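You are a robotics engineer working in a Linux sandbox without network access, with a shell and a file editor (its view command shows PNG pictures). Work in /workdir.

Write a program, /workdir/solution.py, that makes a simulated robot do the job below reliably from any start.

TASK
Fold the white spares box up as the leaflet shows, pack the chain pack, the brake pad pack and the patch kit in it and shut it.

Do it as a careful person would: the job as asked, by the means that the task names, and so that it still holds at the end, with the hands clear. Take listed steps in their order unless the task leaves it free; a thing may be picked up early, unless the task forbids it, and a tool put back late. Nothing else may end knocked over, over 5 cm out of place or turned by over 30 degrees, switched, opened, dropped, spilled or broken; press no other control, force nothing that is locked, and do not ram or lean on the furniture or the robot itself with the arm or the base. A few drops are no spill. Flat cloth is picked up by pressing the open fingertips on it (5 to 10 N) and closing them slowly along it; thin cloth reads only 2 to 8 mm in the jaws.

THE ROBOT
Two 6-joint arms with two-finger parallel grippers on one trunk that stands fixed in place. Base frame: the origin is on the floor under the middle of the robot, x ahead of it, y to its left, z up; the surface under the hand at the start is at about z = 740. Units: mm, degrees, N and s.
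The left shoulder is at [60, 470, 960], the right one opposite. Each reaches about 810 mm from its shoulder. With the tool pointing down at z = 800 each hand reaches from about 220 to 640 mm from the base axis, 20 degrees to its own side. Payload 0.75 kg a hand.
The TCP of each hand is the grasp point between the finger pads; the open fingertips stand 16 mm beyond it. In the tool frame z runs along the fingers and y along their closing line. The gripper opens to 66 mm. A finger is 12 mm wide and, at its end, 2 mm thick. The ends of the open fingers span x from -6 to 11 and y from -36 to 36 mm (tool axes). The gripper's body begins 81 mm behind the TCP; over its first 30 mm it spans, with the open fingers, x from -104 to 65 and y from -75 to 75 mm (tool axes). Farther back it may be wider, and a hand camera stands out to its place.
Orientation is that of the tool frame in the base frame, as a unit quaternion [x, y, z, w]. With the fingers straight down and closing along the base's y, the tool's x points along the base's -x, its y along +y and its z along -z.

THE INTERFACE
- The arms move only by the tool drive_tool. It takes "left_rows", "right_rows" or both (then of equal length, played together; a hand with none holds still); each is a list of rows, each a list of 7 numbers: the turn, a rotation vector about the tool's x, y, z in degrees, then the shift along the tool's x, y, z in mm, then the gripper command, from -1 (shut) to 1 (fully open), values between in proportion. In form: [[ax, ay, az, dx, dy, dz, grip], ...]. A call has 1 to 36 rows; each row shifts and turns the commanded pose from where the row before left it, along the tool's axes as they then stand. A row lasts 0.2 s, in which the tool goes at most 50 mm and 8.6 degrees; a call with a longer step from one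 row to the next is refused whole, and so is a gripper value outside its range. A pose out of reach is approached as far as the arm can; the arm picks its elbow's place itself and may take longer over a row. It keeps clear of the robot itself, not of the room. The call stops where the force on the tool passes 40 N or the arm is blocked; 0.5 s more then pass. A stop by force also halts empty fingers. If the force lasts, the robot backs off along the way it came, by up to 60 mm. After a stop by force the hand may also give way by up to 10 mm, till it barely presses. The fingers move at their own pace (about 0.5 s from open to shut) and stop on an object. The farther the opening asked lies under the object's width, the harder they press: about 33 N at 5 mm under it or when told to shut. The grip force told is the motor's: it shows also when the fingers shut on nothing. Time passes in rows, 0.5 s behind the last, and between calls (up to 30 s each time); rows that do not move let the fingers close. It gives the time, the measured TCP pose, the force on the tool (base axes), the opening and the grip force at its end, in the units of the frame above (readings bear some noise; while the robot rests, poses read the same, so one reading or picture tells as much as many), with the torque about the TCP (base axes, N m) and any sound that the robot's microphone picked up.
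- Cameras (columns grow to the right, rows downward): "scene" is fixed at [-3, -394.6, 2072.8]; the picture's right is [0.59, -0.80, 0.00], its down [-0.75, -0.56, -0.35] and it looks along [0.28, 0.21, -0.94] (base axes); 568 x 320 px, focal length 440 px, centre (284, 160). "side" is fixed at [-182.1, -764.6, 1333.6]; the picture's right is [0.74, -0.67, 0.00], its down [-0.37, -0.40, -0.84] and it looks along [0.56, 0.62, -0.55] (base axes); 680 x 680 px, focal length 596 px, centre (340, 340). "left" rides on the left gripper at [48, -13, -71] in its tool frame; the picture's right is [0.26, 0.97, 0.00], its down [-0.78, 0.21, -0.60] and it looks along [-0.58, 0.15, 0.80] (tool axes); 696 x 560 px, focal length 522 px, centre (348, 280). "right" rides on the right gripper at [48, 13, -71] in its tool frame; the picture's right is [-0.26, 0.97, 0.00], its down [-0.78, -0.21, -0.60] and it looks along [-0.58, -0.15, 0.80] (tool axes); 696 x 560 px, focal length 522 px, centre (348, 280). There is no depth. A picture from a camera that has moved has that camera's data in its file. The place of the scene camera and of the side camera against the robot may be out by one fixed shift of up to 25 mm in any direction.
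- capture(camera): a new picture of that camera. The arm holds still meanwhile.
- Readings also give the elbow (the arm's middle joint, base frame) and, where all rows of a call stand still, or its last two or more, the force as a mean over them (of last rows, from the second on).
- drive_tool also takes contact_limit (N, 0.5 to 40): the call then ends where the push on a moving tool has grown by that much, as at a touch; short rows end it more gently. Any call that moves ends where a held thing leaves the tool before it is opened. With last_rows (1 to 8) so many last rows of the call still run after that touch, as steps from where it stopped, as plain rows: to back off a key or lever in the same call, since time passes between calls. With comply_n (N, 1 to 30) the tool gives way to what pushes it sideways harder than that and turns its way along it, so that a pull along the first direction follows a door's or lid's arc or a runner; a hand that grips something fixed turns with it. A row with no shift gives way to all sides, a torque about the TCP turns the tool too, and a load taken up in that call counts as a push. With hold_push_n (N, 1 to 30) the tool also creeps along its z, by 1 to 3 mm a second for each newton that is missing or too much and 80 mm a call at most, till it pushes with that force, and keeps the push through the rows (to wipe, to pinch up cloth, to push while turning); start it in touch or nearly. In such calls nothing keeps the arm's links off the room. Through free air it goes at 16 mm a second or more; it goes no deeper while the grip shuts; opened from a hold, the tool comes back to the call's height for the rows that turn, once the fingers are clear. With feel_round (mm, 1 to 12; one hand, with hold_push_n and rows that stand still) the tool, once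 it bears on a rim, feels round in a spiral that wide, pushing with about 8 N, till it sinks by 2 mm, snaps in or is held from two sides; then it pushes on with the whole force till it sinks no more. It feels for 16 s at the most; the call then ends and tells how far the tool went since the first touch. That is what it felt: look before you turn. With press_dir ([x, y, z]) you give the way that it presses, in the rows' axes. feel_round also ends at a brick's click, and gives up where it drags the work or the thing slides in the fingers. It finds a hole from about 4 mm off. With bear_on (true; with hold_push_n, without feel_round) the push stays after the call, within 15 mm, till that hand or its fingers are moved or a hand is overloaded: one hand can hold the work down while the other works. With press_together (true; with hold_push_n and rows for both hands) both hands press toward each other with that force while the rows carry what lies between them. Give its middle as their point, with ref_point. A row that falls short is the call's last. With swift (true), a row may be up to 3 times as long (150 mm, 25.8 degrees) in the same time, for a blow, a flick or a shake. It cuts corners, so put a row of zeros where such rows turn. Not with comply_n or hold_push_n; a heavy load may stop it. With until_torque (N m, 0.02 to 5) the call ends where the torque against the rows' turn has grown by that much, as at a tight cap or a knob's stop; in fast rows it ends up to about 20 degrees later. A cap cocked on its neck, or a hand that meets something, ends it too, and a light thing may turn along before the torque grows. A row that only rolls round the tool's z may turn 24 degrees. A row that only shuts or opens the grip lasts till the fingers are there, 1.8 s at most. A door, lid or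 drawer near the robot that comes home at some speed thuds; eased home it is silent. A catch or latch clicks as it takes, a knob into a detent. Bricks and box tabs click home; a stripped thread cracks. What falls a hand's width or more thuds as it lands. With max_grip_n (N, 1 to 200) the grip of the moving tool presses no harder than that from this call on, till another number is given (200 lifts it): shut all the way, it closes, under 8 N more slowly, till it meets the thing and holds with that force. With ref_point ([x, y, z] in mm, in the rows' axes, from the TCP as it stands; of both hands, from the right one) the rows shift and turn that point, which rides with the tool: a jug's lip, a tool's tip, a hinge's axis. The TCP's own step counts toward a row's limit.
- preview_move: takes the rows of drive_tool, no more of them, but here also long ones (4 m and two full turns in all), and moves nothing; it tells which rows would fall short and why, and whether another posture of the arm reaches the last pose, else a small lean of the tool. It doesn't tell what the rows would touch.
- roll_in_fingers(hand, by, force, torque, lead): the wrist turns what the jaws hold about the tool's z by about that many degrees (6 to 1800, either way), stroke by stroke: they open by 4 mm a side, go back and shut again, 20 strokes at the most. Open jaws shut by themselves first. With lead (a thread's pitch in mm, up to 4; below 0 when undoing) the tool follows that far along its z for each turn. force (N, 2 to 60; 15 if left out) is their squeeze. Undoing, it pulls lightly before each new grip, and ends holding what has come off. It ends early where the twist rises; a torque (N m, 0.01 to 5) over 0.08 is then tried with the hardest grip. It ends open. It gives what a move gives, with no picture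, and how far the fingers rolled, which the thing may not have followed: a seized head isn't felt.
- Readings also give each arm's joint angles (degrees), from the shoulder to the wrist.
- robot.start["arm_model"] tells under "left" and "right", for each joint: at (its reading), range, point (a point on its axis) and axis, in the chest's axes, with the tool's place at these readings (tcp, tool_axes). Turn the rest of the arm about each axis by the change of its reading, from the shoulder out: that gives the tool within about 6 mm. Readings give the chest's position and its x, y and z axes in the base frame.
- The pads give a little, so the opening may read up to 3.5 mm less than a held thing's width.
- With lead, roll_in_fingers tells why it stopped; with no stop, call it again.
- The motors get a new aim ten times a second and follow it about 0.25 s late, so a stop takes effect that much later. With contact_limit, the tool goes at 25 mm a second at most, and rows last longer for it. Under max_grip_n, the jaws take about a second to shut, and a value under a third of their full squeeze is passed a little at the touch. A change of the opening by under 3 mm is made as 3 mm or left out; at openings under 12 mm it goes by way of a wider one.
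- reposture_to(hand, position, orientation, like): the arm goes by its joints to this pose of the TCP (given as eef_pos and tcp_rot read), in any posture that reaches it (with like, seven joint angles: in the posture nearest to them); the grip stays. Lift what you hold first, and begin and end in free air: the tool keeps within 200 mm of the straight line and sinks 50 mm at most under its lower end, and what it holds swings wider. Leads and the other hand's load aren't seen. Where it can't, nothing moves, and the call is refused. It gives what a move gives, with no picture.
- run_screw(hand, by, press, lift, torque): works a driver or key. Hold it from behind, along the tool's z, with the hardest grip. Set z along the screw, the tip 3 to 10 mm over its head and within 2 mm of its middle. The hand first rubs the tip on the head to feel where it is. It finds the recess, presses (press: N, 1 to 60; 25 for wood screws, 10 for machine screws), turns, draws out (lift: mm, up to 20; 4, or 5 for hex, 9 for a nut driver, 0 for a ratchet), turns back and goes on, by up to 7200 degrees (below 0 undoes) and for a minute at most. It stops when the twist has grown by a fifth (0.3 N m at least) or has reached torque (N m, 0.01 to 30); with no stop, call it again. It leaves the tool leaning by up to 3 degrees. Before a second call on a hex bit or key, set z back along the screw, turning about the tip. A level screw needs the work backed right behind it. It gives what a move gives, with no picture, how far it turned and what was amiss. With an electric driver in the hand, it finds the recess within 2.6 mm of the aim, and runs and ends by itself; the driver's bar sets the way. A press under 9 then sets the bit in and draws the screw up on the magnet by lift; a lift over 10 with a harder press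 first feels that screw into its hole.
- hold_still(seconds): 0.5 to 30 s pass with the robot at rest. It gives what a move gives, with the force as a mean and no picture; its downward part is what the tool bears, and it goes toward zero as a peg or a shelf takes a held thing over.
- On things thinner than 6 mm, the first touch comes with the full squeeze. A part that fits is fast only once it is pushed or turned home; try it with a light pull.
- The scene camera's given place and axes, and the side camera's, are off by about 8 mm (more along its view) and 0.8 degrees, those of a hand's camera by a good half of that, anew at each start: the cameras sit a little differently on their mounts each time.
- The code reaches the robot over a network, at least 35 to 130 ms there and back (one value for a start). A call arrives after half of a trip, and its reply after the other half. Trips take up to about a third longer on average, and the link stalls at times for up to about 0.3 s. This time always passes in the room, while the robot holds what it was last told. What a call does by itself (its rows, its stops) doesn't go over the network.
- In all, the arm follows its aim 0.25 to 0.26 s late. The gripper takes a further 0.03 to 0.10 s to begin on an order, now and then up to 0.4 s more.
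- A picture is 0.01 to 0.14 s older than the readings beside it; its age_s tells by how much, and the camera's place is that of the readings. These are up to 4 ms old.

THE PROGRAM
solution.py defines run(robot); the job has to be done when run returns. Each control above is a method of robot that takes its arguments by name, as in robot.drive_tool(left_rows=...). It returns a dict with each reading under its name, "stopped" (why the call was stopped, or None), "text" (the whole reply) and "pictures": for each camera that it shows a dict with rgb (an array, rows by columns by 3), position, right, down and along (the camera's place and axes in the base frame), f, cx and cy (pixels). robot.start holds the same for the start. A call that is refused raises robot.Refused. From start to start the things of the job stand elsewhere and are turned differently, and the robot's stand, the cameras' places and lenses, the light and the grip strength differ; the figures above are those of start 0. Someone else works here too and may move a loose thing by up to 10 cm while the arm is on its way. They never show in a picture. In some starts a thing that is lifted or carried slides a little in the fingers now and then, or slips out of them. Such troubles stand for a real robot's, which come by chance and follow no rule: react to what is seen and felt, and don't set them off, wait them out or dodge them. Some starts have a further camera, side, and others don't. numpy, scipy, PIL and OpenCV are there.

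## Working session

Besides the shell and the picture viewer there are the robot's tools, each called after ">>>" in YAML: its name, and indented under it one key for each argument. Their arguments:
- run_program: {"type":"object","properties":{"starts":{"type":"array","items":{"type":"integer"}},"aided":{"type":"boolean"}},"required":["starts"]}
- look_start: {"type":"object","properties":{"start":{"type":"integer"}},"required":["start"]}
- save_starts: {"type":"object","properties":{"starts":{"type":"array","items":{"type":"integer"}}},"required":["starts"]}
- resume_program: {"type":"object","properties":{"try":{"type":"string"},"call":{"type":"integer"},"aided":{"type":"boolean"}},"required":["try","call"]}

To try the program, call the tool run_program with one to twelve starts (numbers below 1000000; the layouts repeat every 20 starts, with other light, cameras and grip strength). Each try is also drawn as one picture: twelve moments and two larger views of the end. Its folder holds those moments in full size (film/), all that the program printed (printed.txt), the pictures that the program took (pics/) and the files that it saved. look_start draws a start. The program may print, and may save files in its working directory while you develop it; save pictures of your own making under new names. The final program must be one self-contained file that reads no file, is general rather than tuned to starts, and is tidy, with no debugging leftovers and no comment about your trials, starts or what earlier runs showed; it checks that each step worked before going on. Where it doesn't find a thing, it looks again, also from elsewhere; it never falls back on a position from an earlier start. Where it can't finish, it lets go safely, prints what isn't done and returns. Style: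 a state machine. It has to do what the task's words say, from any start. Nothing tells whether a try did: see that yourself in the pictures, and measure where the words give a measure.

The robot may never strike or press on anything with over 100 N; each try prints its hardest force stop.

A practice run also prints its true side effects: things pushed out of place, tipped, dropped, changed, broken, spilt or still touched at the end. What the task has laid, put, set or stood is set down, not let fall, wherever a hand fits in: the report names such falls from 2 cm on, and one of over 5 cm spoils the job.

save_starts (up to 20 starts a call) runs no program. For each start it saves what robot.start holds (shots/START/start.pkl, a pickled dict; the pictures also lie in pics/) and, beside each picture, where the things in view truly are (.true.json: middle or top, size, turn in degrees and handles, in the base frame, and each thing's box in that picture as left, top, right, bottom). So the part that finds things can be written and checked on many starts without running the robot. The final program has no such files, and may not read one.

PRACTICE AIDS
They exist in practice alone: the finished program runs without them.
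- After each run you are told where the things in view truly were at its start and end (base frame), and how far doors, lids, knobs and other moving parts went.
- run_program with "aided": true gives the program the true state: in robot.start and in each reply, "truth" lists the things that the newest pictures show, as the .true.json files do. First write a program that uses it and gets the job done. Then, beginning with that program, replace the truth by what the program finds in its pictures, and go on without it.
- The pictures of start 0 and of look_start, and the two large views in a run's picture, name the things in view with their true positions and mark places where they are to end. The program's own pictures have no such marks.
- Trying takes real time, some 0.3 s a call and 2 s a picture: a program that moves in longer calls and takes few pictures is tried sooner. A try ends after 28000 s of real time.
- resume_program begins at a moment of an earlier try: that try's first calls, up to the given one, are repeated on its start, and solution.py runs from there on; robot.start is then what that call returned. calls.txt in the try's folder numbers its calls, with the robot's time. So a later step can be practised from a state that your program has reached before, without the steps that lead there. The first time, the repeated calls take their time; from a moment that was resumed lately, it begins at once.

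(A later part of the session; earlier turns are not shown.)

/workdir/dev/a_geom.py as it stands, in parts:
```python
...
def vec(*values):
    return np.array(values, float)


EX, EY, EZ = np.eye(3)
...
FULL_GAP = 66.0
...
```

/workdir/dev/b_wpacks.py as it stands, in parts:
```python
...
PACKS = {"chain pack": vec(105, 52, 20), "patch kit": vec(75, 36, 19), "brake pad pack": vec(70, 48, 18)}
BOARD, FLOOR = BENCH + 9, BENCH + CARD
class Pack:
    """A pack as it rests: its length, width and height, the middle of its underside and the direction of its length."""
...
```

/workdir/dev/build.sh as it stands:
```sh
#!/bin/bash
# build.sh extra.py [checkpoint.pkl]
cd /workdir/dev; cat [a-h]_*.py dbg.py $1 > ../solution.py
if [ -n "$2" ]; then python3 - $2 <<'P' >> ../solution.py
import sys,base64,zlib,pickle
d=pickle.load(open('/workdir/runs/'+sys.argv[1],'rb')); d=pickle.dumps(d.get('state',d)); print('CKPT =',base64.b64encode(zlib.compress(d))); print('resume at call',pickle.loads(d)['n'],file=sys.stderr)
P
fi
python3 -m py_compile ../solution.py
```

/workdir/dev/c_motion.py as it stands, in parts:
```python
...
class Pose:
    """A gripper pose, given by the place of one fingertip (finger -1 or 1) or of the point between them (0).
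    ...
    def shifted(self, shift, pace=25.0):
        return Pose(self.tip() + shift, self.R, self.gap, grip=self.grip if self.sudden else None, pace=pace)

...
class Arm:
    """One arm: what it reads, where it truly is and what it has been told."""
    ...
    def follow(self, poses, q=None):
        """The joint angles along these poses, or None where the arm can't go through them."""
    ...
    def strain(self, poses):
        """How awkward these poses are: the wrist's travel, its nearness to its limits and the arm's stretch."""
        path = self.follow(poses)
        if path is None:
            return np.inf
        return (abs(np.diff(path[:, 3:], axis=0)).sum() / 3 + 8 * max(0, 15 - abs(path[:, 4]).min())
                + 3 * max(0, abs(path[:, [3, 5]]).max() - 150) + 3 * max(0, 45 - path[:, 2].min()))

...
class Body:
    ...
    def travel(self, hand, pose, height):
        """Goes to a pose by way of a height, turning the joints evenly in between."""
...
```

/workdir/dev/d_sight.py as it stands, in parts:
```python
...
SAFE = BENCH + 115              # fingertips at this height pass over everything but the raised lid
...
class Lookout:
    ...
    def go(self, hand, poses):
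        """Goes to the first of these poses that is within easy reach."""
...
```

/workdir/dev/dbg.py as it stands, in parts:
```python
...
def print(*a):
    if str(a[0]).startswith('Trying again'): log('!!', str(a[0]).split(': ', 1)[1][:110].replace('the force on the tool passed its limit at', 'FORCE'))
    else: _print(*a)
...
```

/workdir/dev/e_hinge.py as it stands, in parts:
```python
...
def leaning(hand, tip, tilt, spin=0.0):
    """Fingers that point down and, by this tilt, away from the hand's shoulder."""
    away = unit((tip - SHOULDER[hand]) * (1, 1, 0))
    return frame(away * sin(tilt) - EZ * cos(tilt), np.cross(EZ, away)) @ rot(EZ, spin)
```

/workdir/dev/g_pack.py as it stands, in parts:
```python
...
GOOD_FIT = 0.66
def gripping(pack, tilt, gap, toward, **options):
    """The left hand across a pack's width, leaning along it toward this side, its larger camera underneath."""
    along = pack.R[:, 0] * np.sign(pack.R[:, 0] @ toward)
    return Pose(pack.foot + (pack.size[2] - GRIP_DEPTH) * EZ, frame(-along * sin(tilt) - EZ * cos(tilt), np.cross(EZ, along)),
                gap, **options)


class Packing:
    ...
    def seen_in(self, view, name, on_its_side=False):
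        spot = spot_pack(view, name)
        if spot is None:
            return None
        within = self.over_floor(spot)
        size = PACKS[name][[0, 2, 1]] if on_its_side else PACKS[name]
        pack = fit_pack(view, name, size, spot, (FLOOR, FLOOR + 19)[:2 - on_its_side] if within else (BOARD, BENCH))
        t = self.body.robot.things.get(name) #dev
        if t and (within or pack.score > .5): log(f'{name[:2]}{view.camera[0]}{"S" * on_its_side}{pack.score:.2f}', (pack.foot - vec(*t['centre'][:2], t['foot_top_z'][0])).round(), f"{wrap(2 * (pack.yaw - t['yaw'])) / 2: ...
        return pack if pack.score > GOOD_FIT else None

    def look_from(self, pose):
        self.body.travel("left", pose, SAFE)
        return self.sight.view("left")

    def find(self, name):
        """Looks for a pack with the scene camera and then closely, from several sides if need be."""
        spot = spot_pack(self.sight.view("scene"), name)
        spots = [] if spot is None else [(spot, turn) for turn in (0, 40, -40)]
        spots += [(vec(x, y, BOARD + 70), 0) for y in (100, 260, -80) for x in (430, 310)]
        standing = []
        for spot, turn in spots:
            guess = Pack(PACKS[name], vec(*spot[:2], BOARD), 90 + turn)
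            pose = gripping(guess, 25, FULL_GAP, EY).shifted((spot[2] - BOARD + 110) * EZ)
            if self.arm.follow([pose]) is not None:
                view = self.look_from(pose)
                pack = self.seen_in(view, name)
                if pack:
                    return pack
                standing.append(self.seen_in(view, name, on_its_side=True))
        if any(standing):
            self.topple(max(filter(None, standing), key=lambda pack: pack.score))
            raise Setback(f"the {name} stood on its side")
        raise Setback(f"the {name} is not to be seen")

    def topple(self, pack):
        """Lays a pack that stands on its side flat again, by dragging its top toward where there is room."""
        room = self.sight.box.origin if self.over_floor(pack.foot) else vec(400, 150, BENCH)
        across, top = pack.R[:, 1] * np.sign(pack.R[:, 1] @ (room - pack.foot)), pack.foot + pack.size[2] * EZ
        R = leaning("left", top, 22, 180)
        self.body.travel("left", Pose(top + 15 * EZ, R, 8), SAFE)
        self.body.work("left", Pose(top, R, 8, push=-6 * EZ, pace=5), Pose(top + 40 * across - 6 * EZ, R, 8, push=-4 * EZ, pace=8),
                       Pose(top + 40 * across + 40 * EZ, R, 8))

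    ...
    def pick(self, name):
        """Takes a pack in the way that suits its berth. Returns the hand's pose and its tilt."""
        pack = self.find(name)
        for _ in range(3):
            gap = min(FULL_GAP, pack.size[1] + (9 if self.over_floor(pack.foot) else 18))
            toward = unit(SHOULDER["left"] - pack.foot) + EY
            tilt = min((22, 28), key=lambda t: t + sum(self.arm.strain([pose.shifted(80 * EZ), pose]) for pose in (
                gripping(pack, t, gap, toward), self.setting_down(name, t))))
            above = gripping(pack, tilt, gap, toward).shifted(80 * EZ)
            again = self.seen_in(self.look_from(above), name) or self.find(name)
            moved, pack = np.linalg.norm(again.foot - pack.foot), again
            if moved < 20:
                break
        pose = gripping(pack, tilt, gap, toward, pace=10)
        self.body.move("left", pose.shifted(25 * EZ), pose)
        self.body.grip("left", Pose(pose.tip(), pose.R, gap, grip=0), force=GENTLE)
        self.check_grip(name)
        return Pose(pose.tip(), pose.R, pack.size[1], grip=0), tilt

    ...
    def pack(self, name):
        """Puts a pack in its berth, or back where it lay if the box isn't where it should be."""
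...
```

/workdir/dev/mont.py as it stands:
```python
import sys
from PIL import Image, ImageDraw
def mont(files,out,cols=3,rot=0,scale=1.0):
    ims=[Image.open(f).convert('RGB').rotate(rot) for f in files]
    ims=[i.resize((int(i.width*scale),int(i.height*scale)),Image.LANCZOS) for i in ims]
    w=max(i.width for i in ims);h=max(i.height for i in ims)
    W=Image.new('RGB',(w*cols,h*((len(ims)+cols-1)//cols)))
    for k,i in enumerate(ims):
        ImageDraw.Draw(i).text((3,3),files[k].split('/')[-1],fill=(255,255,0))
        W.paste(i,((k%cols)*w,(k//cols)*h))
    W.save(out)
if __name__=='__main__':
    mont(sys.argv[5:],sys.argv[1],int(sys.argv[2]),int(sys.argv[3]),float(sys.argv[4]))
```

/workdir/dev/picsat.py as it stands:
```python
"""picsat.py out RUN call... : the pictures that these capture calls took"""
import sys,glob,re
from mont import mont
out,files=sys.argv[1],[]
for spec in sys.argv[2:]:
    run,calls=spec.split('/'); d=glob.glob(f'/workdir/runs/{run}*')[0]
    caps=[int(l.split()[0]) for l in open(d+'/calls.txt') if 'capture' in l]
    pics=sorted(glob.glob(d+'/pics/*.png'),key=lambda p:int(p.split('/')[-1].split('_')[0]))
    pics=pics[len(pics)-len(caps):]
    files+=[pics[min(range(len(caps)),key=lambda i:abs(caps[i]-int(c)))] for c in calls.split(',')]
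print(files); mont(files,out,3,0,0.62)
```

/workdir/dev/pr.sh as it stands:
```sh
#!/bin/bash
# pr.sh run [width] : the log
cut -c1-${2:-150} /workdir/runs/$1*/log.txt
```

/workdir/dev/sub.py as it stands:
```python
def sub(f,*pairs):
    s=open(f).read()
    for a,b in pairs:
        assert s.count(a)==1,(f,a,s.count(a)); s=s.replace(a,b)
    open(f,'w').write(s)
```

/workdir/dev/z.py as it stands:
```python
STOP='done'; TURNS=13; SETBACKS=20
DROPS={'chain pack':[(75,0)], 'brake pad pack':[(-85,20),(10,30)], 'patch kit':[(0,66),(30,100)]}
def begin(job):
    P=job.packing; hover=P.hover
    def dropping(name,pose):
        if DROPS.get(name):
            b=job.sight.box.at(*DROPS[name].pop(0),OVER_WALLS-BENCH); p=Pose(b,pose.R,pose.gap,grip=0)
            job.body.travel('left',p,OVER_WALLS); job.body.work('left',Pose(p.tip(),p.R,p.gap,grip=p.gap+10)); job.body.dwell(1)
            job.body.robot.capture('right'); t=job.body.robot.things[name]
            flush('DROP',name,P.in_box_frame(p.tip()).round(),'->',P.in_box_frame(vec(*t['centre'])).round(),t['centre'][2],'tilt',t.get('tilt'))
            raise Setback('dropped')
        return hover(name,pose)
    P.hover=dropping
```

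```bash
cd /workdir/dev; ./pr.sh 104_start41 280
```

```text
DROP chain pack [75.  0.] -> [61.  5.] 769.0 tilt 90 chl1.15 [-2. -0.  0.] 0 chl1.14 [-2. -0.  0.] 0
497  >  | !! dropped
517  >  | chl0.50 [43. -1. 19.] 87 chlS0.64 [-2.  2.  0.] 0 !! the chain pack is not to be seen
537  >  | chl0.42 [30.  6. 19.] 86 chlS0.66 [-2. 15.  0.] 0 !! the chain pack is not to be seen
560  >  | chr0.45 [11. 14. 19.] -4 chl0.50 [15. -5.  0.] 5 chl0.48 [43.  1. 19.] 87 chlS0.65 [-2. 11.  0.] -0 !! the chain pack is not to be seen
583  >  | chr0.44 [23. 38.  0.] 0 chl0.50 [10. -6.  0.] 8 chl0.50 [43.  3. 19.] 87 chlS0.66 [-4. 12.  0.] 0 !! a pose is out of reach
606  >  | chr0.43 [24. 37.  0.] 1 chl0.48 [12. -6.  0.] 6 chl0.54 [43.  4. 19.] -90 chlS0.63 [-2. -3.  0.] -0 !! the chain pack is not to be seen
629  >  | chr0.39 [2. 9. 0.] 8 chl0.47 [12. -5.  0.] 10 chl0.48 [43. -4. 19.] 86 chlS0.63 [-3. 14.  0.] -0 !! the chain pack is not to be seen
652  >  | chr0.43 [10. 13. 19.] -5 chl0.48 [12. -5.  0.] 9 chl0.44 [27. -9. 19.] 53 chlS0.65 [-2. 14.  0.] 0 !! the chain pack is not to be seen
675  >  | chr0.38 [ 2. 10.  0.] 8 chl0.48 [12. -6.  0.] 8 chl0.43 [46. -4. 19.] 80 chlS0.62 [-3. 11.  0.] -0 !! the chain pack is not to be seen
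698  >  | chr0.45 [10. 13. 19.] -4 chl0.48 [10. -6.  0.] 9 chl0.50 [43. -3. 19.] 87 chlS0.66 [-2. 14.  0.] 0 !! the chain pack is not to be seen
721  >  | chr0.46 [11. 14. 19.] -4 chl0.48 [13. -6.  0.] 8 chl0.54 [20. 16.  0.] -1 chlS0.67 [-4.  3.  0.] 0 !! a pose is out of reach
744  >  | chr0.42 [24. 36.  0.] 0 chl0.47 [12. -5.  0.] 6 chl0.53 [43.  3. 19.] 90 chlS0.65 [-2.  3.  0.] 0 !! the chain pack is not to be seen
x=348 y=-121 yaw=-2 NS=89 NBE=92 NFE=90 back=41 front=90 NW=94 rim=85 inner=95 FS=90 FW=94 FBE=93 flap=76 FFE=90 chr0.44 [24. 37.  0.] -1 chl0.44 [10. -4.  0.] 9 chl0.42 [28.  1. 19.] 84 chlS0.64 [-3.  3.  0.] -1 !! the chain pack is not to be seen
```

```bash
cd /workdir/dev; sed -n 497,517p ../runs/104_start41/calls.txt | awk '{printf "%s:%s ",$1,substr($4,1,4)}'; python3 picsat.py /tmp/m.png 104_start41/500,501,503,505,507,513; cat > /tmp/t.py <<'E'
import sys; sys.path.insert(0,'/workdir/dev')
from replay import *
import builtins
a=Arm.__new__(Arm); a.hand='left'
for x,y in ((410,-120),(430,-150),(290,-120),(400,150),(300,250)):
  for z in (790,855):
    top=vec(x,y,z)
    builtins.print(x,y,z,[(t,s,round(float(min(999,a.strain([Pose(top,leaning('left',top,t,s),8)]))))) for t in (15,22,30,38) for s in (0,180)])
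  builtins.print('  look',[(t,a.follow([gripping(Pack(PACKS['chain pack'],vec(x,y,BOARD),90+t),25,66,EY).shifted(122*EZ)]) is not None) for t in (0,40,-40)])
E
python3 /tmp/t.py
```

```text
497:repo 498:driv 499:driv 500:capt 501:capt 502:driv 503:capt 504:driv 505:driv 506:capt 507:driv 508:capt 509:driv 510:capt 511:driv 512:capt 513:driv 514:capt 515:driv 516:repo 517:repo 410 -120 790 [(15, 0, 999), (15, 180, 999), (22, 0, 999), (22, 180, 999), (30, 0, 1), (30, 180, 999), (38, 0, 0), (38, 180, 999)]
410 -120 855 [(15, 0, 999), (15, 180, 999), (22, 0, 999), (22, 180, 999), (30, 0, 13), (30, 180, 999), (38, 0, 0), (38, 180, 999)]
  look [(0, False), (40, True), (-40, False)]
430 -150 790 [(15, 0, 999), (15, 180, 999), (22, 0, 999), (22, 180, 999), (30, 0, 999), (30, 180, 999), (38, 0, 24), (38, 180, 999)]
430 -150 855 [(15, 0, 999), (15, 180, 999), (22, 0, 999), (22, 180, 999), (30, 0, 999), (30, 180, 999), (38, 0, 35), (38, 180, 999)]
  look [(0, False), (40, False), (-40, False)]
290 -120 790 [(15, 0, 3), (15, 180, 999), (22, 0, 0), (22, 180, 999), (30, 0, 0), (30, 180, 999), (38, 0, 0), (38, 180, 999)]
290 -120 855 [(15, 0, 20), (15, 180, 999), (22, 0, 0), (22, 180, 999), (30, 0, 0), (30, 180, 999), (38, 0, 0), (38, 180, 999)]
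  look [(0, True), (40, True), (-40, True)]
400 150 790 [(15, 0, 0), (15, 180, 999), (22, 0, 0), (22, 180, 999), (30, 0, 49), (30, 180, 999), (38, 0, 999), (38, 180, 999)]
400 150 855 [(15, 0, 0), (15, 180, 999), (22, 0, 0), (22, 180, 999), (30, 0, 0), (30, 180, 999), (38, 0, 65), (38, 180, 999)]
  look [(0, True), (40, True), (-40, True)]
300 250 790 [(15, 0, 0), (15, 180, 999), (22, 0, 54), (22, 180, 999), (30, 0, 999), (30, 180, 999), (38, 0, 999), (38, 180, 999)]
300 250 855 [(15, 0, 0), (15, 180, 999), (22, 0, 0), (22, 180, 999), (30, 0, 21), (30, 180, 999), (38, 0, 999), (38, 180, 999)]
  look [(0, True), (40, True), (-40, True)]Traceback (most recent call last):
  File "/workdir/dev/picsat.py", line 10, in <module>
    files+=[pics[min(range(len(caps)),key=lambda i:abs(caps[i]-int(c)))] for c in calls.split(',')]
            ~~~~^^^^^^^^^^^^^^^^^^^^^^^^^^^^^^^^^^^^^^^^^^^^^^^^^^^^^^^^
IndexError: list index out of range
```

View /tmp/m.png

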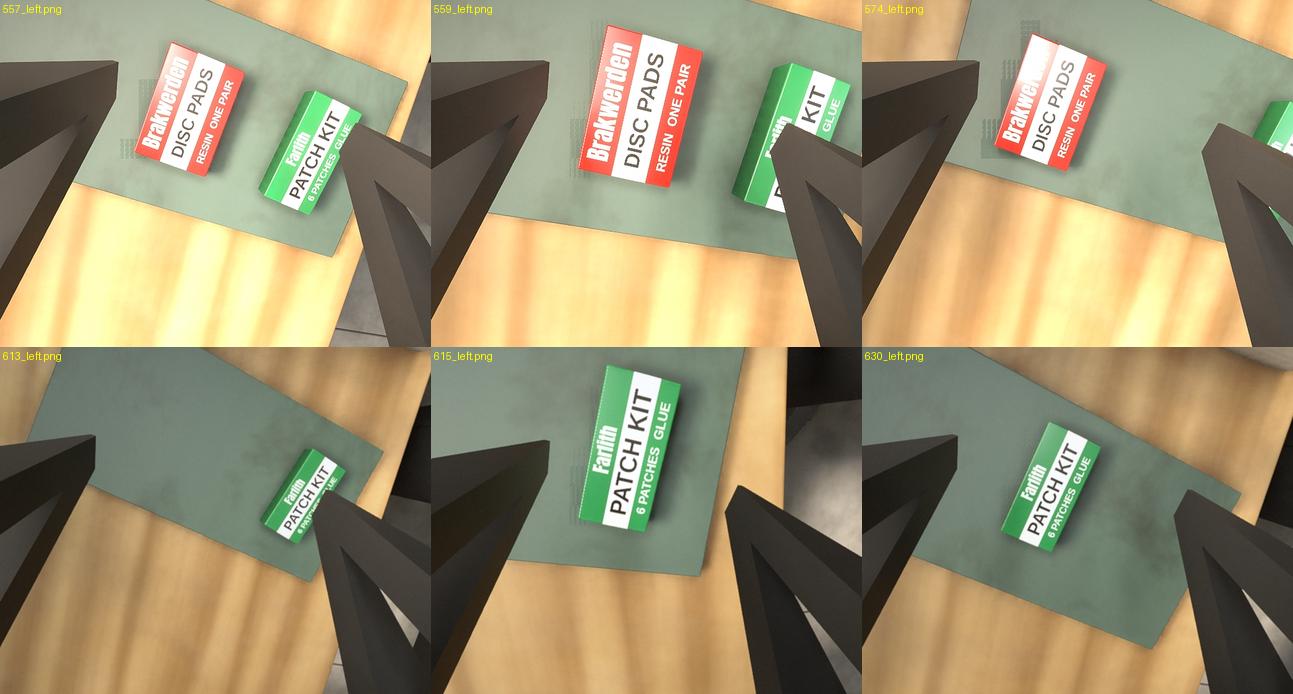

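```bash
cd /workdir/dev; cat > /tmp/e.py <<'E'
from sub import sub
sub('g_pack.py',
('''            pose = gripping(guess, 25, FULL_GAP, EY).shifted((spot[2] - BOARD + 110) * EZ)
            if self.arm.follow([pose]) is not None:
                view = self.look_from(pose)
''','''            if self.lookout.go("left", [gripping(guess, tilt, FULL_GAP, EY).shifted((spot[2] - BOARD + 110) * EZ)
                                        for tilt in (25, 15, 35, 45)]):
                view = self.sight.view("left")
'''),
('''        return pack if pack.score > GOOD_FIT else None''','''        return pack if pack.score > GOOD_FIT - 0.08 * on_its_side else None'''),
('''        R = leaning("left", top, 22, 180)
''','''        R = min((leaning("left", top, tilt) for tilt in (15, 22, 30, 38)), key=lambda R: self.arm.strain([Pose(top + 60 * EZ, R, 8)]))
'''),
('''    def look_from(self, pose):
        self.body.travel("left", pose, SAFE)
        return self.sight.view("left")

''',''),
('''            above = gripping(pack, tilt, gap, toward).shifted(80 * EZ)
            again = self.seen_in(self.look_from(above), name) or self.find(name)
''','''            self.body.travel("left", gripping(pack, tilt, gap, toward).shifted(80 * EZ), SAFE)
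            again = self.seen_in(self.sight.view("left"), name) or self.find(name)
'''))
E
PYTHONPATH=. python3 /tmp/e.py; cat > /tmp/t.py <<'E'
import sys; sys.path.insert(0,'/workdir/dev')
from replay import *
import builtins
a=Arm.__new__(Arm); a.hand='left'
for y in (-150,-50,50,150,250,350):
  builtins.print(y,[next((t for t in (25,15,35,45) if a.strain([gripping(Pack(PACKS['chain pack'],vec(x,y,BOARD),90),t,66,EY).shifted(122*EZ)])<40),None) for x in (200,250,300,400,500,560,620)])
E
python3 /tmp/t.py;  ./build.sh z.py 100_start41/ck_packs.pkl
```

```text
-150 [25, 25, 25, 45, None, None, None]
-50 [25, 25, 25, 25, 45, None, None]
50 [25, 25, 25, 25, 25, 35, None]
150 [25, 25, 25, 25, 25, 25, 45]
250 [25, 25, 25, 25, 25, 25, 25]
350 [25, 25, 25, 25, 25, 25, 25]resume at call 481
```

>>> resume_program:
  try: "100_start41"
  call: 481
  aided: true

```text
start 41: the program ran to its end; ended at 1678 s after 289 calls; force stops 0; side effects: spare chain was dropped, not set down; chain pack was let fall 6 cm into its place; picture: runs/105_start41/film.png
truly, at the start (base frame, mm): white spares box middle [431.0, -94.0, 741.0], turned 152.0 degrees; chain pack middle [488.0, 261.0, 759.0], turned -96.0 degrees; white spares box inside top [430.0, -96.0, 743.0], turned 152.0 degrees; brake pad pack middle [400.0, 273.0, 758.0], turned -99.0 degrees; patch kit middle [316.0, 284.0, 758.0], turned -103.0 degrees; spares board middle [400.0, 273.0, 744.0], turned -97.0 degrees; white spares box right side middle [322.0, -37.0, 741.0], turned to 0.0 degrees (shut 90.0, open 0.0); white spares box right back ear middle [272.0, -132.0, 741.0], turned to 0.0 degrees (shut 90.0, open 0.0); white spares box right front ear middle [372.0, 58.0, 741.0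], turned to -0.0 degrees (shut 90.0, open 0.0); white spares box back wall middle [380.0, -190.0, 741.0], turned to -0.0 degrees (shut 90.0, open 0.0); white spares box front wall middle [481.0, 2.0, 741.0], turned to -0.0 degrees (shut 90.0, open 0.0); white spares box right lid wing middle [231.0, -231.0, 741.0], turned to 0.0 degrees (shut 90.0, open 0.0); white spares box wall top middle [495.0, 28.0, 741.0], turned to -0.0 degrees (shut 90.0, open 0.0); white spares box inner wall middle [509.0, 54.0, 741.0], turned to -0.0 degrees (shut 90.0, open 0.0); white spares box lid middle [332.0, -281.0, 741.0], turned to -0.0 degrees (shut 90.0, open 0.0); white spares box left side middle [540.0, -152.0, 741.0], turned to 0.0 degrees (shut 90.0, open 0.0)
truly, at the end (base frame, mm): white spares box middle [347.0, -121.0, 741.0], turned 178.0 degrees; chain pack middle [415.0, -125.0, 753.0], turned -92.0 degrees; white spares box inside top [347.0, -123.0, 743.0], turned 178.0 degrees; brake pad pack middle [400.0, 273.0, 758.0], turned -99.0 degrees; patch kit middle [316.0, 284.0, 758.0], turned -103.0 degrees; white spares box lid flap middle [339.0, -346.0, 898.0], turned to 76.5 degrees (shut 90.0, open 0.0); white spares box right lid wing middle [250.0, -285.0, 845.0], turned to 93.6 degrees (shut 90.0, open 0.0); white spares box lid middle [341.0, -300.0, 827.0], turned to -0.0 degrees (shut 90.0, open 0.0); white spares box left lid wing middle [431.0, -292.0, 845.0], turned to 94.4 degrees (shut 90.0, open 0.0); white spares box back wall middle [343.0, -222.0, 759.0], turned to 41.5 degrees (shut 90.0, open 0.0); white spares box right back ear middle [277.0, -196.0, 768.0], turned to 92.2 degrees (shut 90.0, open 0.0); white spares box left back ear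 middle [411.0, -200.0, 768.0], turned to 93.1 degrees (shut 90.0, open 0.0); spares board middle [400.0, 273.0, 744.0], turned -97.0 degrees; white spares box right side middle [250.0, -118.0, 768.0], turned to 89.3 degrees (shut 90.0, open 0.0); white spares box wall top middle [350.0, -42.0, 795.0], turned to 84.6 degrees (shut 90.0, open 0.0); white spares box left side middle [443.0, -124.0, 768.0], turned to 90.5 degrees (shut 90.0, open 0.0)
truly, parts that move: white spares box right side turns from 90 (shut) to 0 (open) degrees: 0 at the start, 0 to 89.3 on the way, 89.3 at the end; white spares box right back ear turns from 90 (shut) to 0 (open) degrees: 0 at the start, 0 to 92.3 on the way, 92.2 at the end; white spares box right front ear turns from 90 (shut) to 0 (open) degrees: -0 at the start, -0 to 89.6 on the way, 89.6 at the end; white spares box back wall turns from 90 (shut) to 0 (open) degrees: -0 at the start, -0 to 41.6 on the way, 41.5 at the end; white spares box front wall turns from 90 (shut) to 0 (open) degrees: -0 at the start, -0 to 89.5 on the way, 89.5 at the end; white spares box right lid wing turns from 90 (shut) to 0 (open) degrees: 0 at the start, 0 to 93.7 on the way, 93.6 at the end; white spares box wall top turns from 90 (shut) to 0 (open) degrees: -0 at the start, -0 to 84.6 on the way, 84.6 at the end; white spares box inner wall turns from 90 (shut) to 0 (open) degrees: -0 at the start, -0 to 94.6 on the way, 94.6 at the end
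Not done: pack the three spares; shut the box.
```

```bash
cd /workdir/dev; ./pr.sh 105_start41 240
```

```text
DROP chain pack [75.  0.] -> [66. -0.] 753.0 tilt 0 chl1.14 [-2.  0.  0.] 1 chl1.15 [-2. -0.  0.] 1
497  >  | !! dropped
517  >  | chl1.04 [-2.  1.  0.] -0 !! a pose is out of reach
537  >  | chl0.99 [-2.  1.  0.] -0 !! a pose is out of reach
560  >  | chr0.80 [-1.  0.  0.] 0 chl1.03 [-1.  0.  0.] -0 !! a pose is out of reach
583  >  | chr0.79 [-1.  0.  0.] 0 chl1.02 [-2.  1.  0.] -0 !! a pose is out of reach
606  >  | chr0.79 [-1. -1.  0.] -0 chl1.05 [-2.  0.  0.] -0 !! a pose is out of reach
629  >  | chr0.80 [-1. -1.  0.] -1 chl0.99 [-2.  0.  0.] -0 !! a pose is out of reach
652  >  | chr0.77 [-1. -0.  0.] -0 chl1.07 [-3. -1.  0.] -0 !! a pose is out of reach
675  >  | chr0.78 [-2.  0.  0.] -0 chl1.06 [-2. -1.  0.] -0 !! a pose is out of reach
698  >  | chr0.82 [-1.  0.  0.] 0 chl1.06 [-2. -1.  0.] -0 !! a pose is out of reach
721  >  | chr0.81 [-2.  0.  0.] -0 chl1.06 [-2. -1.  0.] -0 !! a pose is out of reach
744  >  | chr0.77 [-0. -1.  0.] 0 chl1.01 [-2. -1.  0.] -0 !! a pose is out of reach
x=347 y=-121 yaw=-2 NS=89 NBE=92 NFE=90 back=42 front=90 NW=94 rim=85 inner=95 FS=90 FW=94 FBE=93 flap=76 FFE=90 chr0.79 [-0.  1.  0.] -0 chl1.02 [-3. -1.  0.] -0 !! a pose is out of reach
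```

```bash
cd /workdir/dev; ls -la; wc -l [a-h]_*.py dbg.py z.py; cat z.py; cat build.sh
```

```text
total 424
drwxr-xr-x 2 agent agent  4096 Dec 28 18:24 .
drwxr-xr-x 9 agent agent  4096 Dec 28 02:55 ..
-rw-r--r-- 1 agent agent  9031 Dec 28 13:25 a_geom.py
-rw-r--r-- 1 agent agent 17097 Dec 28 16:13 b_vision.py
-rw-r--r-- 1 agent agent  4183 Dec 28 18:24 b_wpacks.py
-rw-r--r-- 1 agent agent  1666 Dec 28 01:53 base0.py
-rw-r--r-- 1 agent agent  2271 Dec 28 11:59 bench.py
-rwxr-xr-x 1 agent agent   441 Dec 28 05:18 build.sh
-rw-r--r-- 1 agent agent 11843 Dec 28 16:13 c_motion.py
-rw-r--r-- 1 agent agent   674 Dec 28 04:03 crops.py
-rw-r--r-- 1 agent agent 12269 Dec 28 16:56 d_sight.py
-rw-r--r-- 1 agent agent  9481 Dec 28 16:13 dbg.py
-rw-r--r-- 1 agent agent  1102 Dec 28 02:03 e1.py
-rw-r--r-- 1 agent agent  1309 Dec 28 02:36 e2.py
-rw-r--r-- 1 agent agent  1279 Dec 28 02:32 e3.py
-rw-r--r-- 1 agent agent  1481 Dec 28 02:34 e4.py
-rw-r--r-- 1 agent agent  1290 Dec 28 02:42 e5.py
-rw-r--r-- 1 agent agent  1459 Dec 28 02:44 e6.py
-rw-r--r-- 1 agent agent  1351 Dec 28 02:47 e7.py
-rw-r--r-- 1 agent agent  4863 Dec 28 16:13 e_hinge.py
-rw-r--r-- 1 agent agent 27261 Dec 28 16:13 f_folds.py
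-rw-r--r-- 1 agent agent  4786 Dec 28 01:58 fitblank.py
-rw-r--r-- 1 agent agent  3260 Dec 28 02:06 fitfinger.py
-rw-r--r-- 1 agent agent  8106 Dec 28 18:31 g_pack.py
-rw-r--r-- 1 agent agent  9621 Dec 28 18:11 h_job.py
-rw-r--r-- 1 agent agent   966 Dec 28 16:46 heal.py
-rw-r--r-- 1 agent agent  1939 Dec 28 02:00 kin.py
-rw-r--r-- 1 agent agent  4580 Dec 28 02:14 lib1.py
-rw-r--r-- 1 agent agent   646 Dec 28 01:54 mont.py
-rw-r--r-- 1 agent agent 16416 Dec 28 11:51 old_b_vision_c10.py.txt
-rw-r--r-- 1 agent agent 15412 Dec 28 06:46 old_b_vision_c8.py.txt
-rw-r--r-- 1 agent agent  4286 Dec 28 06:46 old_d_sight_c8.py.txt
-rw-r--r-- 1 agent agent 23787 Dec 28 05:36 old_f_folds_c7.py.txt
-rw-r--r-- 1 agent agent  1588 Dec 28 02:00 p_arm.py
-rw-r--r-- 1 agent agent   870 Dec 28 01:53 p_look.py
-rw-r--r-- 1 agent agent  1875 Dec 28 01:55 p_look2.py
-rw-r--r-- 1 agent agent   585 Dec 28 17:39 picsat.py
-rwxr-xr-x 1 agent agent    86 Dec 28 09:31 pr.sh
-rw-r--r-- 1 agent agent   452 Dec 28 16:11 rawlook.py
-rw-r--r-- 1 agent agent  1834 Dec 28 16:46 replay.py
-rw-r--r-- 1 agent agent   542 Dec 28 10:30 s1.py
-rw-r--r-- 1 agent agent   971 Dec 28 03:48 s2.py
-rw-r--r-- 1 agent agent  2497 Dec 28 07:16 scan.py
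-rw-r--r-- 1 agent agent   151 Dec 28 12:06 sub.py
-rw-r--r-- 1 agent agent  1038 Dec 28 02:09 t_err.py
-rw-r--r-- 1 agent agent  2093 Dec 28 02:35 t_err2.py
-rw-r--r-- 1 agent agent  1588 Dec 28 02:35 t_err3.py
-rw-r--r-- 1 agent agent   986 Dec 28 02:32 t_kp.py
-rw-r--r-- 1 agent agent   434 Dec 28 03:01 t_kp2.py
-rw-r--r-- 1 agent agent  1095 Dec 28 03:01 t_kp3.py
-rw-r--r-- 1 agent agent  1508 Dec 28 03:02 t_lag.py
-rw-r--r-- 1 agent agent   838 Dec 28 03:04 t_lag2.py
-rw-r--r-- 1 agent agent   876 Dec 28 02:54 t_start.py
-rw-r--r-- 1 agent agent   523 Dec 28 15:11 thumbs.py
-rw-r--r-- 1 agent agent   902 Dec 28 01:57 util.py
-rw-r--r-- 1 agent agent  2592 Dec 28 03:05 x1.py
-rw-r--r-- 1 agent agent  1289 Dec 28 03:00 x2.py
-rw-r--r-- 1 agent agent  2104 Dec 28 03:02 x3.py
-rw-r--r-- 1 agent agent  3703 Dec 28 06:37 y0.py
-rw-r--r-- 1 agent agent  4128 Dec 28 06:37 y1.py
-rw-r--r-- 1 agent agent  5973 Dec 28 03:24 y2.py
-rw-r--r-- 1 agent agent   782 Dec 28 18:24 z.py
-rw-r--r-- 1 agent agent  1032 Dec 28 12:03 zoom.py
   233 a_geom.py
   316 b_vision.py
    76 b_wpacks.py
   241 c_motion.py
   245 d_sight.py
   102 e_hinge.py
   459 f_folds.py
   148 g_pack.py
   226 h_job.py
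   152 dbg.py
    13 z.py
  2211 total
STOP='done'; TURNS=13; SETBACKS=20
DROPS={'chain pack':[(75,0)], 'brake pad pack':[(-85,20),(10,30)], 'patch kit':[(0,66),(30,100)]}
def begin(job):
    P=job.packing; hover=P.hover
    def dropping(name,pose):
        if DROPS.get(name):
            b=job.sight.box.at(*DROPS[name].pop(0),OVER_WALLS-BENCH); p=Pose(b,pose.R,pose.gap,grip=0)
            job.body.travel('left',p,OVER_WALLS); job.body.work('left',Pose(p.tip(),p.R,p.gap,grip=p.gap+10)); job.body.dwell(1)
            job.body.robot.capture('right'); t=job.body.robot.things[name]
            flush('DROP',name,P.in_box_frame(p.tip()).round(),'->',P.in_box_frame(vec(*t['centre'])).round(),t['centre'][2],'tilt',t.get('tilt'))
            raise Setback('dropped')
        return hover(name,pose)
    P.hover=dropping
#!/bin/bash
# build.sh extra.py [checkpoint.pkl]
cd /workdir/dev; cat [a-h]_*.py dbg.py $1 > ../solution.py
if [ -n "$2" ]; then python3 - $2 <<'P' >> ../solution.py
import sys,base64,zlib,pickle
d=pickle.load(open('/workdir/runs/'+sys.argv[1],'rb')); d=pickle.dumps(d.get('state',d)); print('CKPT =',base64.b64encode(zlib.compress(d))); print('resume at call',pickle.loads(d)['n'],file=sys.stderr)
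P
fi
python3 -m py_compile ../solution.py
```

```bash
cd /workdir/dev; cat g_pack.py
```

```text
# ---------------------------------------------------------------- packing

BERTHS = {"chain pack": (54, 0), "brake pad pack": (-56, 8), "patch kit": (-2, 8)}
GRIP_DEPTH, GENTLE = 11, 12
OVER_WALLS = BENCH + 92         # with the fingertips this high, a held pack passes over the box's walls
GOOD_FIT = 0.66


def gripping(pack, tilt, gap, toward, **options):
    """The left hand across a pack's width, leaning along it toward this side, its larger camera underneath."""
    along = pack.R[:, 0] * np.sign(pack.R[:, 0] @ toward)
    return Pose(pack.foot + (pack.size[2] - GRIP_DEPTH) * EZ, frame(-along * sin(tilt) - EZ * cos(tilt), np.cross(EZ, along)),
                gap, **options)


class Packing:
    """Finding the packs and moving them with the left hand, while the right one looks on."""

    def __init__(self, lookout):
        self.lookout, self.body, self.sight, self.arm = lookout, lookout.body, lookout.sight, lookout.arms["left"]

    def in_box_frame(self, points):
        return ((points - self.sight.box.origin) @ self.sight.box.R)[..., :2]

    def over_floor(self, point):
        return (abs(self.in_box_frame(point)) < (HALF_U, HALF_V)).all()

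    def seen_in(self, view, name, on_its_side=False):
        spot = spot_pack(view, name)
        if spot is None:
            return None
        within = self.over_floor(spot)
        size = PACKS[name][[0, 2, 1]] if on_its_side else PACKS[name]
        pack = fit_pack(view, name, size, spot, (FLOOR, FLOOR + 19)[:2 - on_its_side] if within else (BOARD, BENCH))
        t = self.body.robot.things.get(name) #dev
        if t and (within or pack.score > .5): log(f'{name[:2]}{view.camera[0]}{"S" * on_its_side}{pack.score:.2f}', (pack.foot - vec(*t['centre'][:2], t['foot_top_z'][0])).round(), f"{wrap(2 * (pack.yaw - t['yaw'])) / 2:.0f}") #dev
        return pack if pack.score > GOOD_FIT - 0.08 * on_its_side else None

    def find(self, name):
        """Looks for a pack with the scene camera and then closely, from several sides if need be."""
        spot = spot_pack(self.sight.view("scene"), name)
        spots = [] if spot is None else [(spot, turn) for turn in (0, 40, -40)]
        spots += [(vec(x, y, BOARD + 70), 0) for y in (100, 260, -80) for x in (430, 310)]
        standing = []
        for spot, turn in spots:
            guess = Pack(PACKS[name], vec(*spot[:2], BOARD), 90 + turn)
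            if self.lookout.go("left", [gripping(guess, tilt, FULL_GAP, EY).shifted((spot[2] - BOARD + 110) * EZ)
                                        for tilt in (25, 15, 35, 45)]):
                view = self.sight.view("left")
                pack = self.seen_in(view, name)
                if pack:
                    return pack
                standing.append(self.seen_in(view, name, on_its_side=True))
        if any(standing):
            self.topple(max(filter(None, standing), key=lambda pack: pack.score))
            raise Setback(f"the {name} stood on its side")
        raise Setback(f"the {name} is not to be seen")

    def topple(self, pack):
        """Lays a pack that stands on its side flat again, by dragging its top toward where there is room."""
        room = self.sight.box.origin if self.over_floor(pack.foot) else vec(400, 150, BENCH)
        across, top = pack.R[:, 1] * np.sign(pack.R[:, 1] @ (room - pack.foot)), pack.foot + pack.size[2] * EZ
        R = min((leaning("left", top, tilt) for tilt in (15, 22, 30, 38)), key=lambda R: self.arm.strain([Pose(top + 60 * EZ, R, 8)]))
        self.body.travel("left", Pose(top + 15 * EZ, R, 8), SAFE)
        self.body.work("left", Pose(top, R, 8, push=-6 * EZ, pace=5), Pose(top + 40 * across - 6 * EZ, R, 8, push=-4 * EZ, pace=8),
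                       Pose(top + 40 * across + 40 * EZ, R, 8))

    def setting_down(self, name, tilt):
        """The hand's pose at a berth. Next to a side wall the pack is tipped, to keep the outer finger off the wall."""
        box, size, (u, v) = self.sight.box, PACKS[name], BERTHS[name]
        level = gripping(Pack(size, box.at(u, v, CARD), box["yaw"] + 90), tilt, size[1], box.v)
        side = np.sign(u) * (abs(u) > 40)
        edge, turn = box.at(u - side * size[1] / 2, v, CARD), rot(box.v, -15 * side)
        return Pose(edge + turn @ (level.tip() - edge), turn @ level.R, size[1], grip=0)

    def pick(self, name):
        """Takes a pack in the way that suits its berth. Returns the hand's pose and its tilt."""
        pack = self.find(name)
        for _ in range(3):
            gap = min(FULL_GAP, pack.size[1] + (9 if self.over_floor(pack.foot) else 18))
            toward = unit(SHOULDER["left"] - pack.foot) + EY
            tilt = min((22, 28), key=lambda t: t + sum(self.arm.strain([pose.shifted(80 * EZ), pose]) for pose in (
                gripping(pack, t, gap, toward), self.setting_down(name, t))))
            self.body.travel("left", gripping(pack, tilt, gap, toward).shifted(80 * EZ), SAFE)
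            again = self.seen_in(self.sight.view("left"), name) or self.find(name)
            moved, pack = np.linalg.norm(again.foot - pack.foot), again
            if moved < 20:
                break
        pose = gripping(pack, tilt, gap, toward, pace=10)
        self.body.move("left", pose.shifted(25 * EZ), pose)
        self.body.grip("left", Pose(pose.tip(), pose.R, gap, grip=0), force=GENTLE)
        self.check_grip(name)
        return Pose(pose.tip(), pose.R, pack.size[1], grip=0), tilt

    def holds(self, name):
        return -5 < self.arm.gap - PACKS[name][1] < 3 and self.arm.squeeze > 3

    def check_grip(self, name):
        if not self.holds(name):
            log(f'g{self.arm.gap:.1f}N{self.arm.squeeze:.0f}') #dev
            raise Setback(f"the {name} is not squarely between the fingers")

    def hover(self, name, pose):
        self.body.travel("left", pose.shifted((OVER_WALLS - pose.tip()[2]) * EZ), OVER_WALLS)
        self.check_grip(name)

    def set_down(self, down):
        self.body.move("left", down.shifted(68 * EZ), down.shifted(22 * EZ, 12))
        self.body.work("left", down.shifted(-0.5 * EZ, 6))
        log('err', self.sight.box.R.T @ (self.arm.pose().tip() - down.tip()), f'g{self.arm.gap:.1f}') #dev
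        released = Pose(down.tip(), down.R, down.gap + 5, grip=down.gap + 5)
        self.body.work("left", released, released)
        self.sight.stirred(1.5, 0.7)
        self.body.move("left", backed_off(released, 20, 8), backed_off(released, 20).shifted(70 * EZ))

    def pack(self, name):
        """Puts a pack in its berth, or back where it lay if the box isn't where it should be."""
        taken, tilt = self.pick(name)
        try:
            self.body.work("left", taken.shifted((OVER_WALLS - taken.tip()[2]) * EZ, 15))
            self.check_grip(name)
            self.hover(name, self.setting_down(name, tilt))
            self.sight.stirred(2, 1)
            if not self.sight.look("right"):
                raise Setback("the box is not where it was")
            self.set_down(self.setting_down(name, tilt))
        except (Setback, self.body.robot.Refused):
            if self.holds(name):
                self.arm.aim = Pose(self.arm.aim.tip(), self.arm.aim.R, taken.gap, grip=0)
                self.hover(name, taken)
                self.set_down(taken)
            raise

    def lies_well(self, pack):
        """Whether a pack lies on the box's floor, clear of the walls where the wings and the flap will come."""
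        corners = self.in_box_frame(pack.corners())
        return bool(pack.foot[2] < FLOOR + 5 and (corners > (-88, -77)).all() and (corners < (88, 69)).all())

    def packed(self, name):
        """Whether either hand's camera shows this pack well placed in the box."""
        box = self.sight.box
        pack = self.seen_in(self.sight.view("right"), name)
        above = [Pose(box.at(0, v, 165), frame(-box.v * sin(28) - EZ * cos(28), -box.u), FULL_GAP) for v in (0, 30, 60)]
        if not (pack and self.lies_well(pack)) and self.lookout.go("left", above):
            pack = self.seen_in(self.sight.view("left"), name)
        return bool(pack) and self.lies_well(pack)
```

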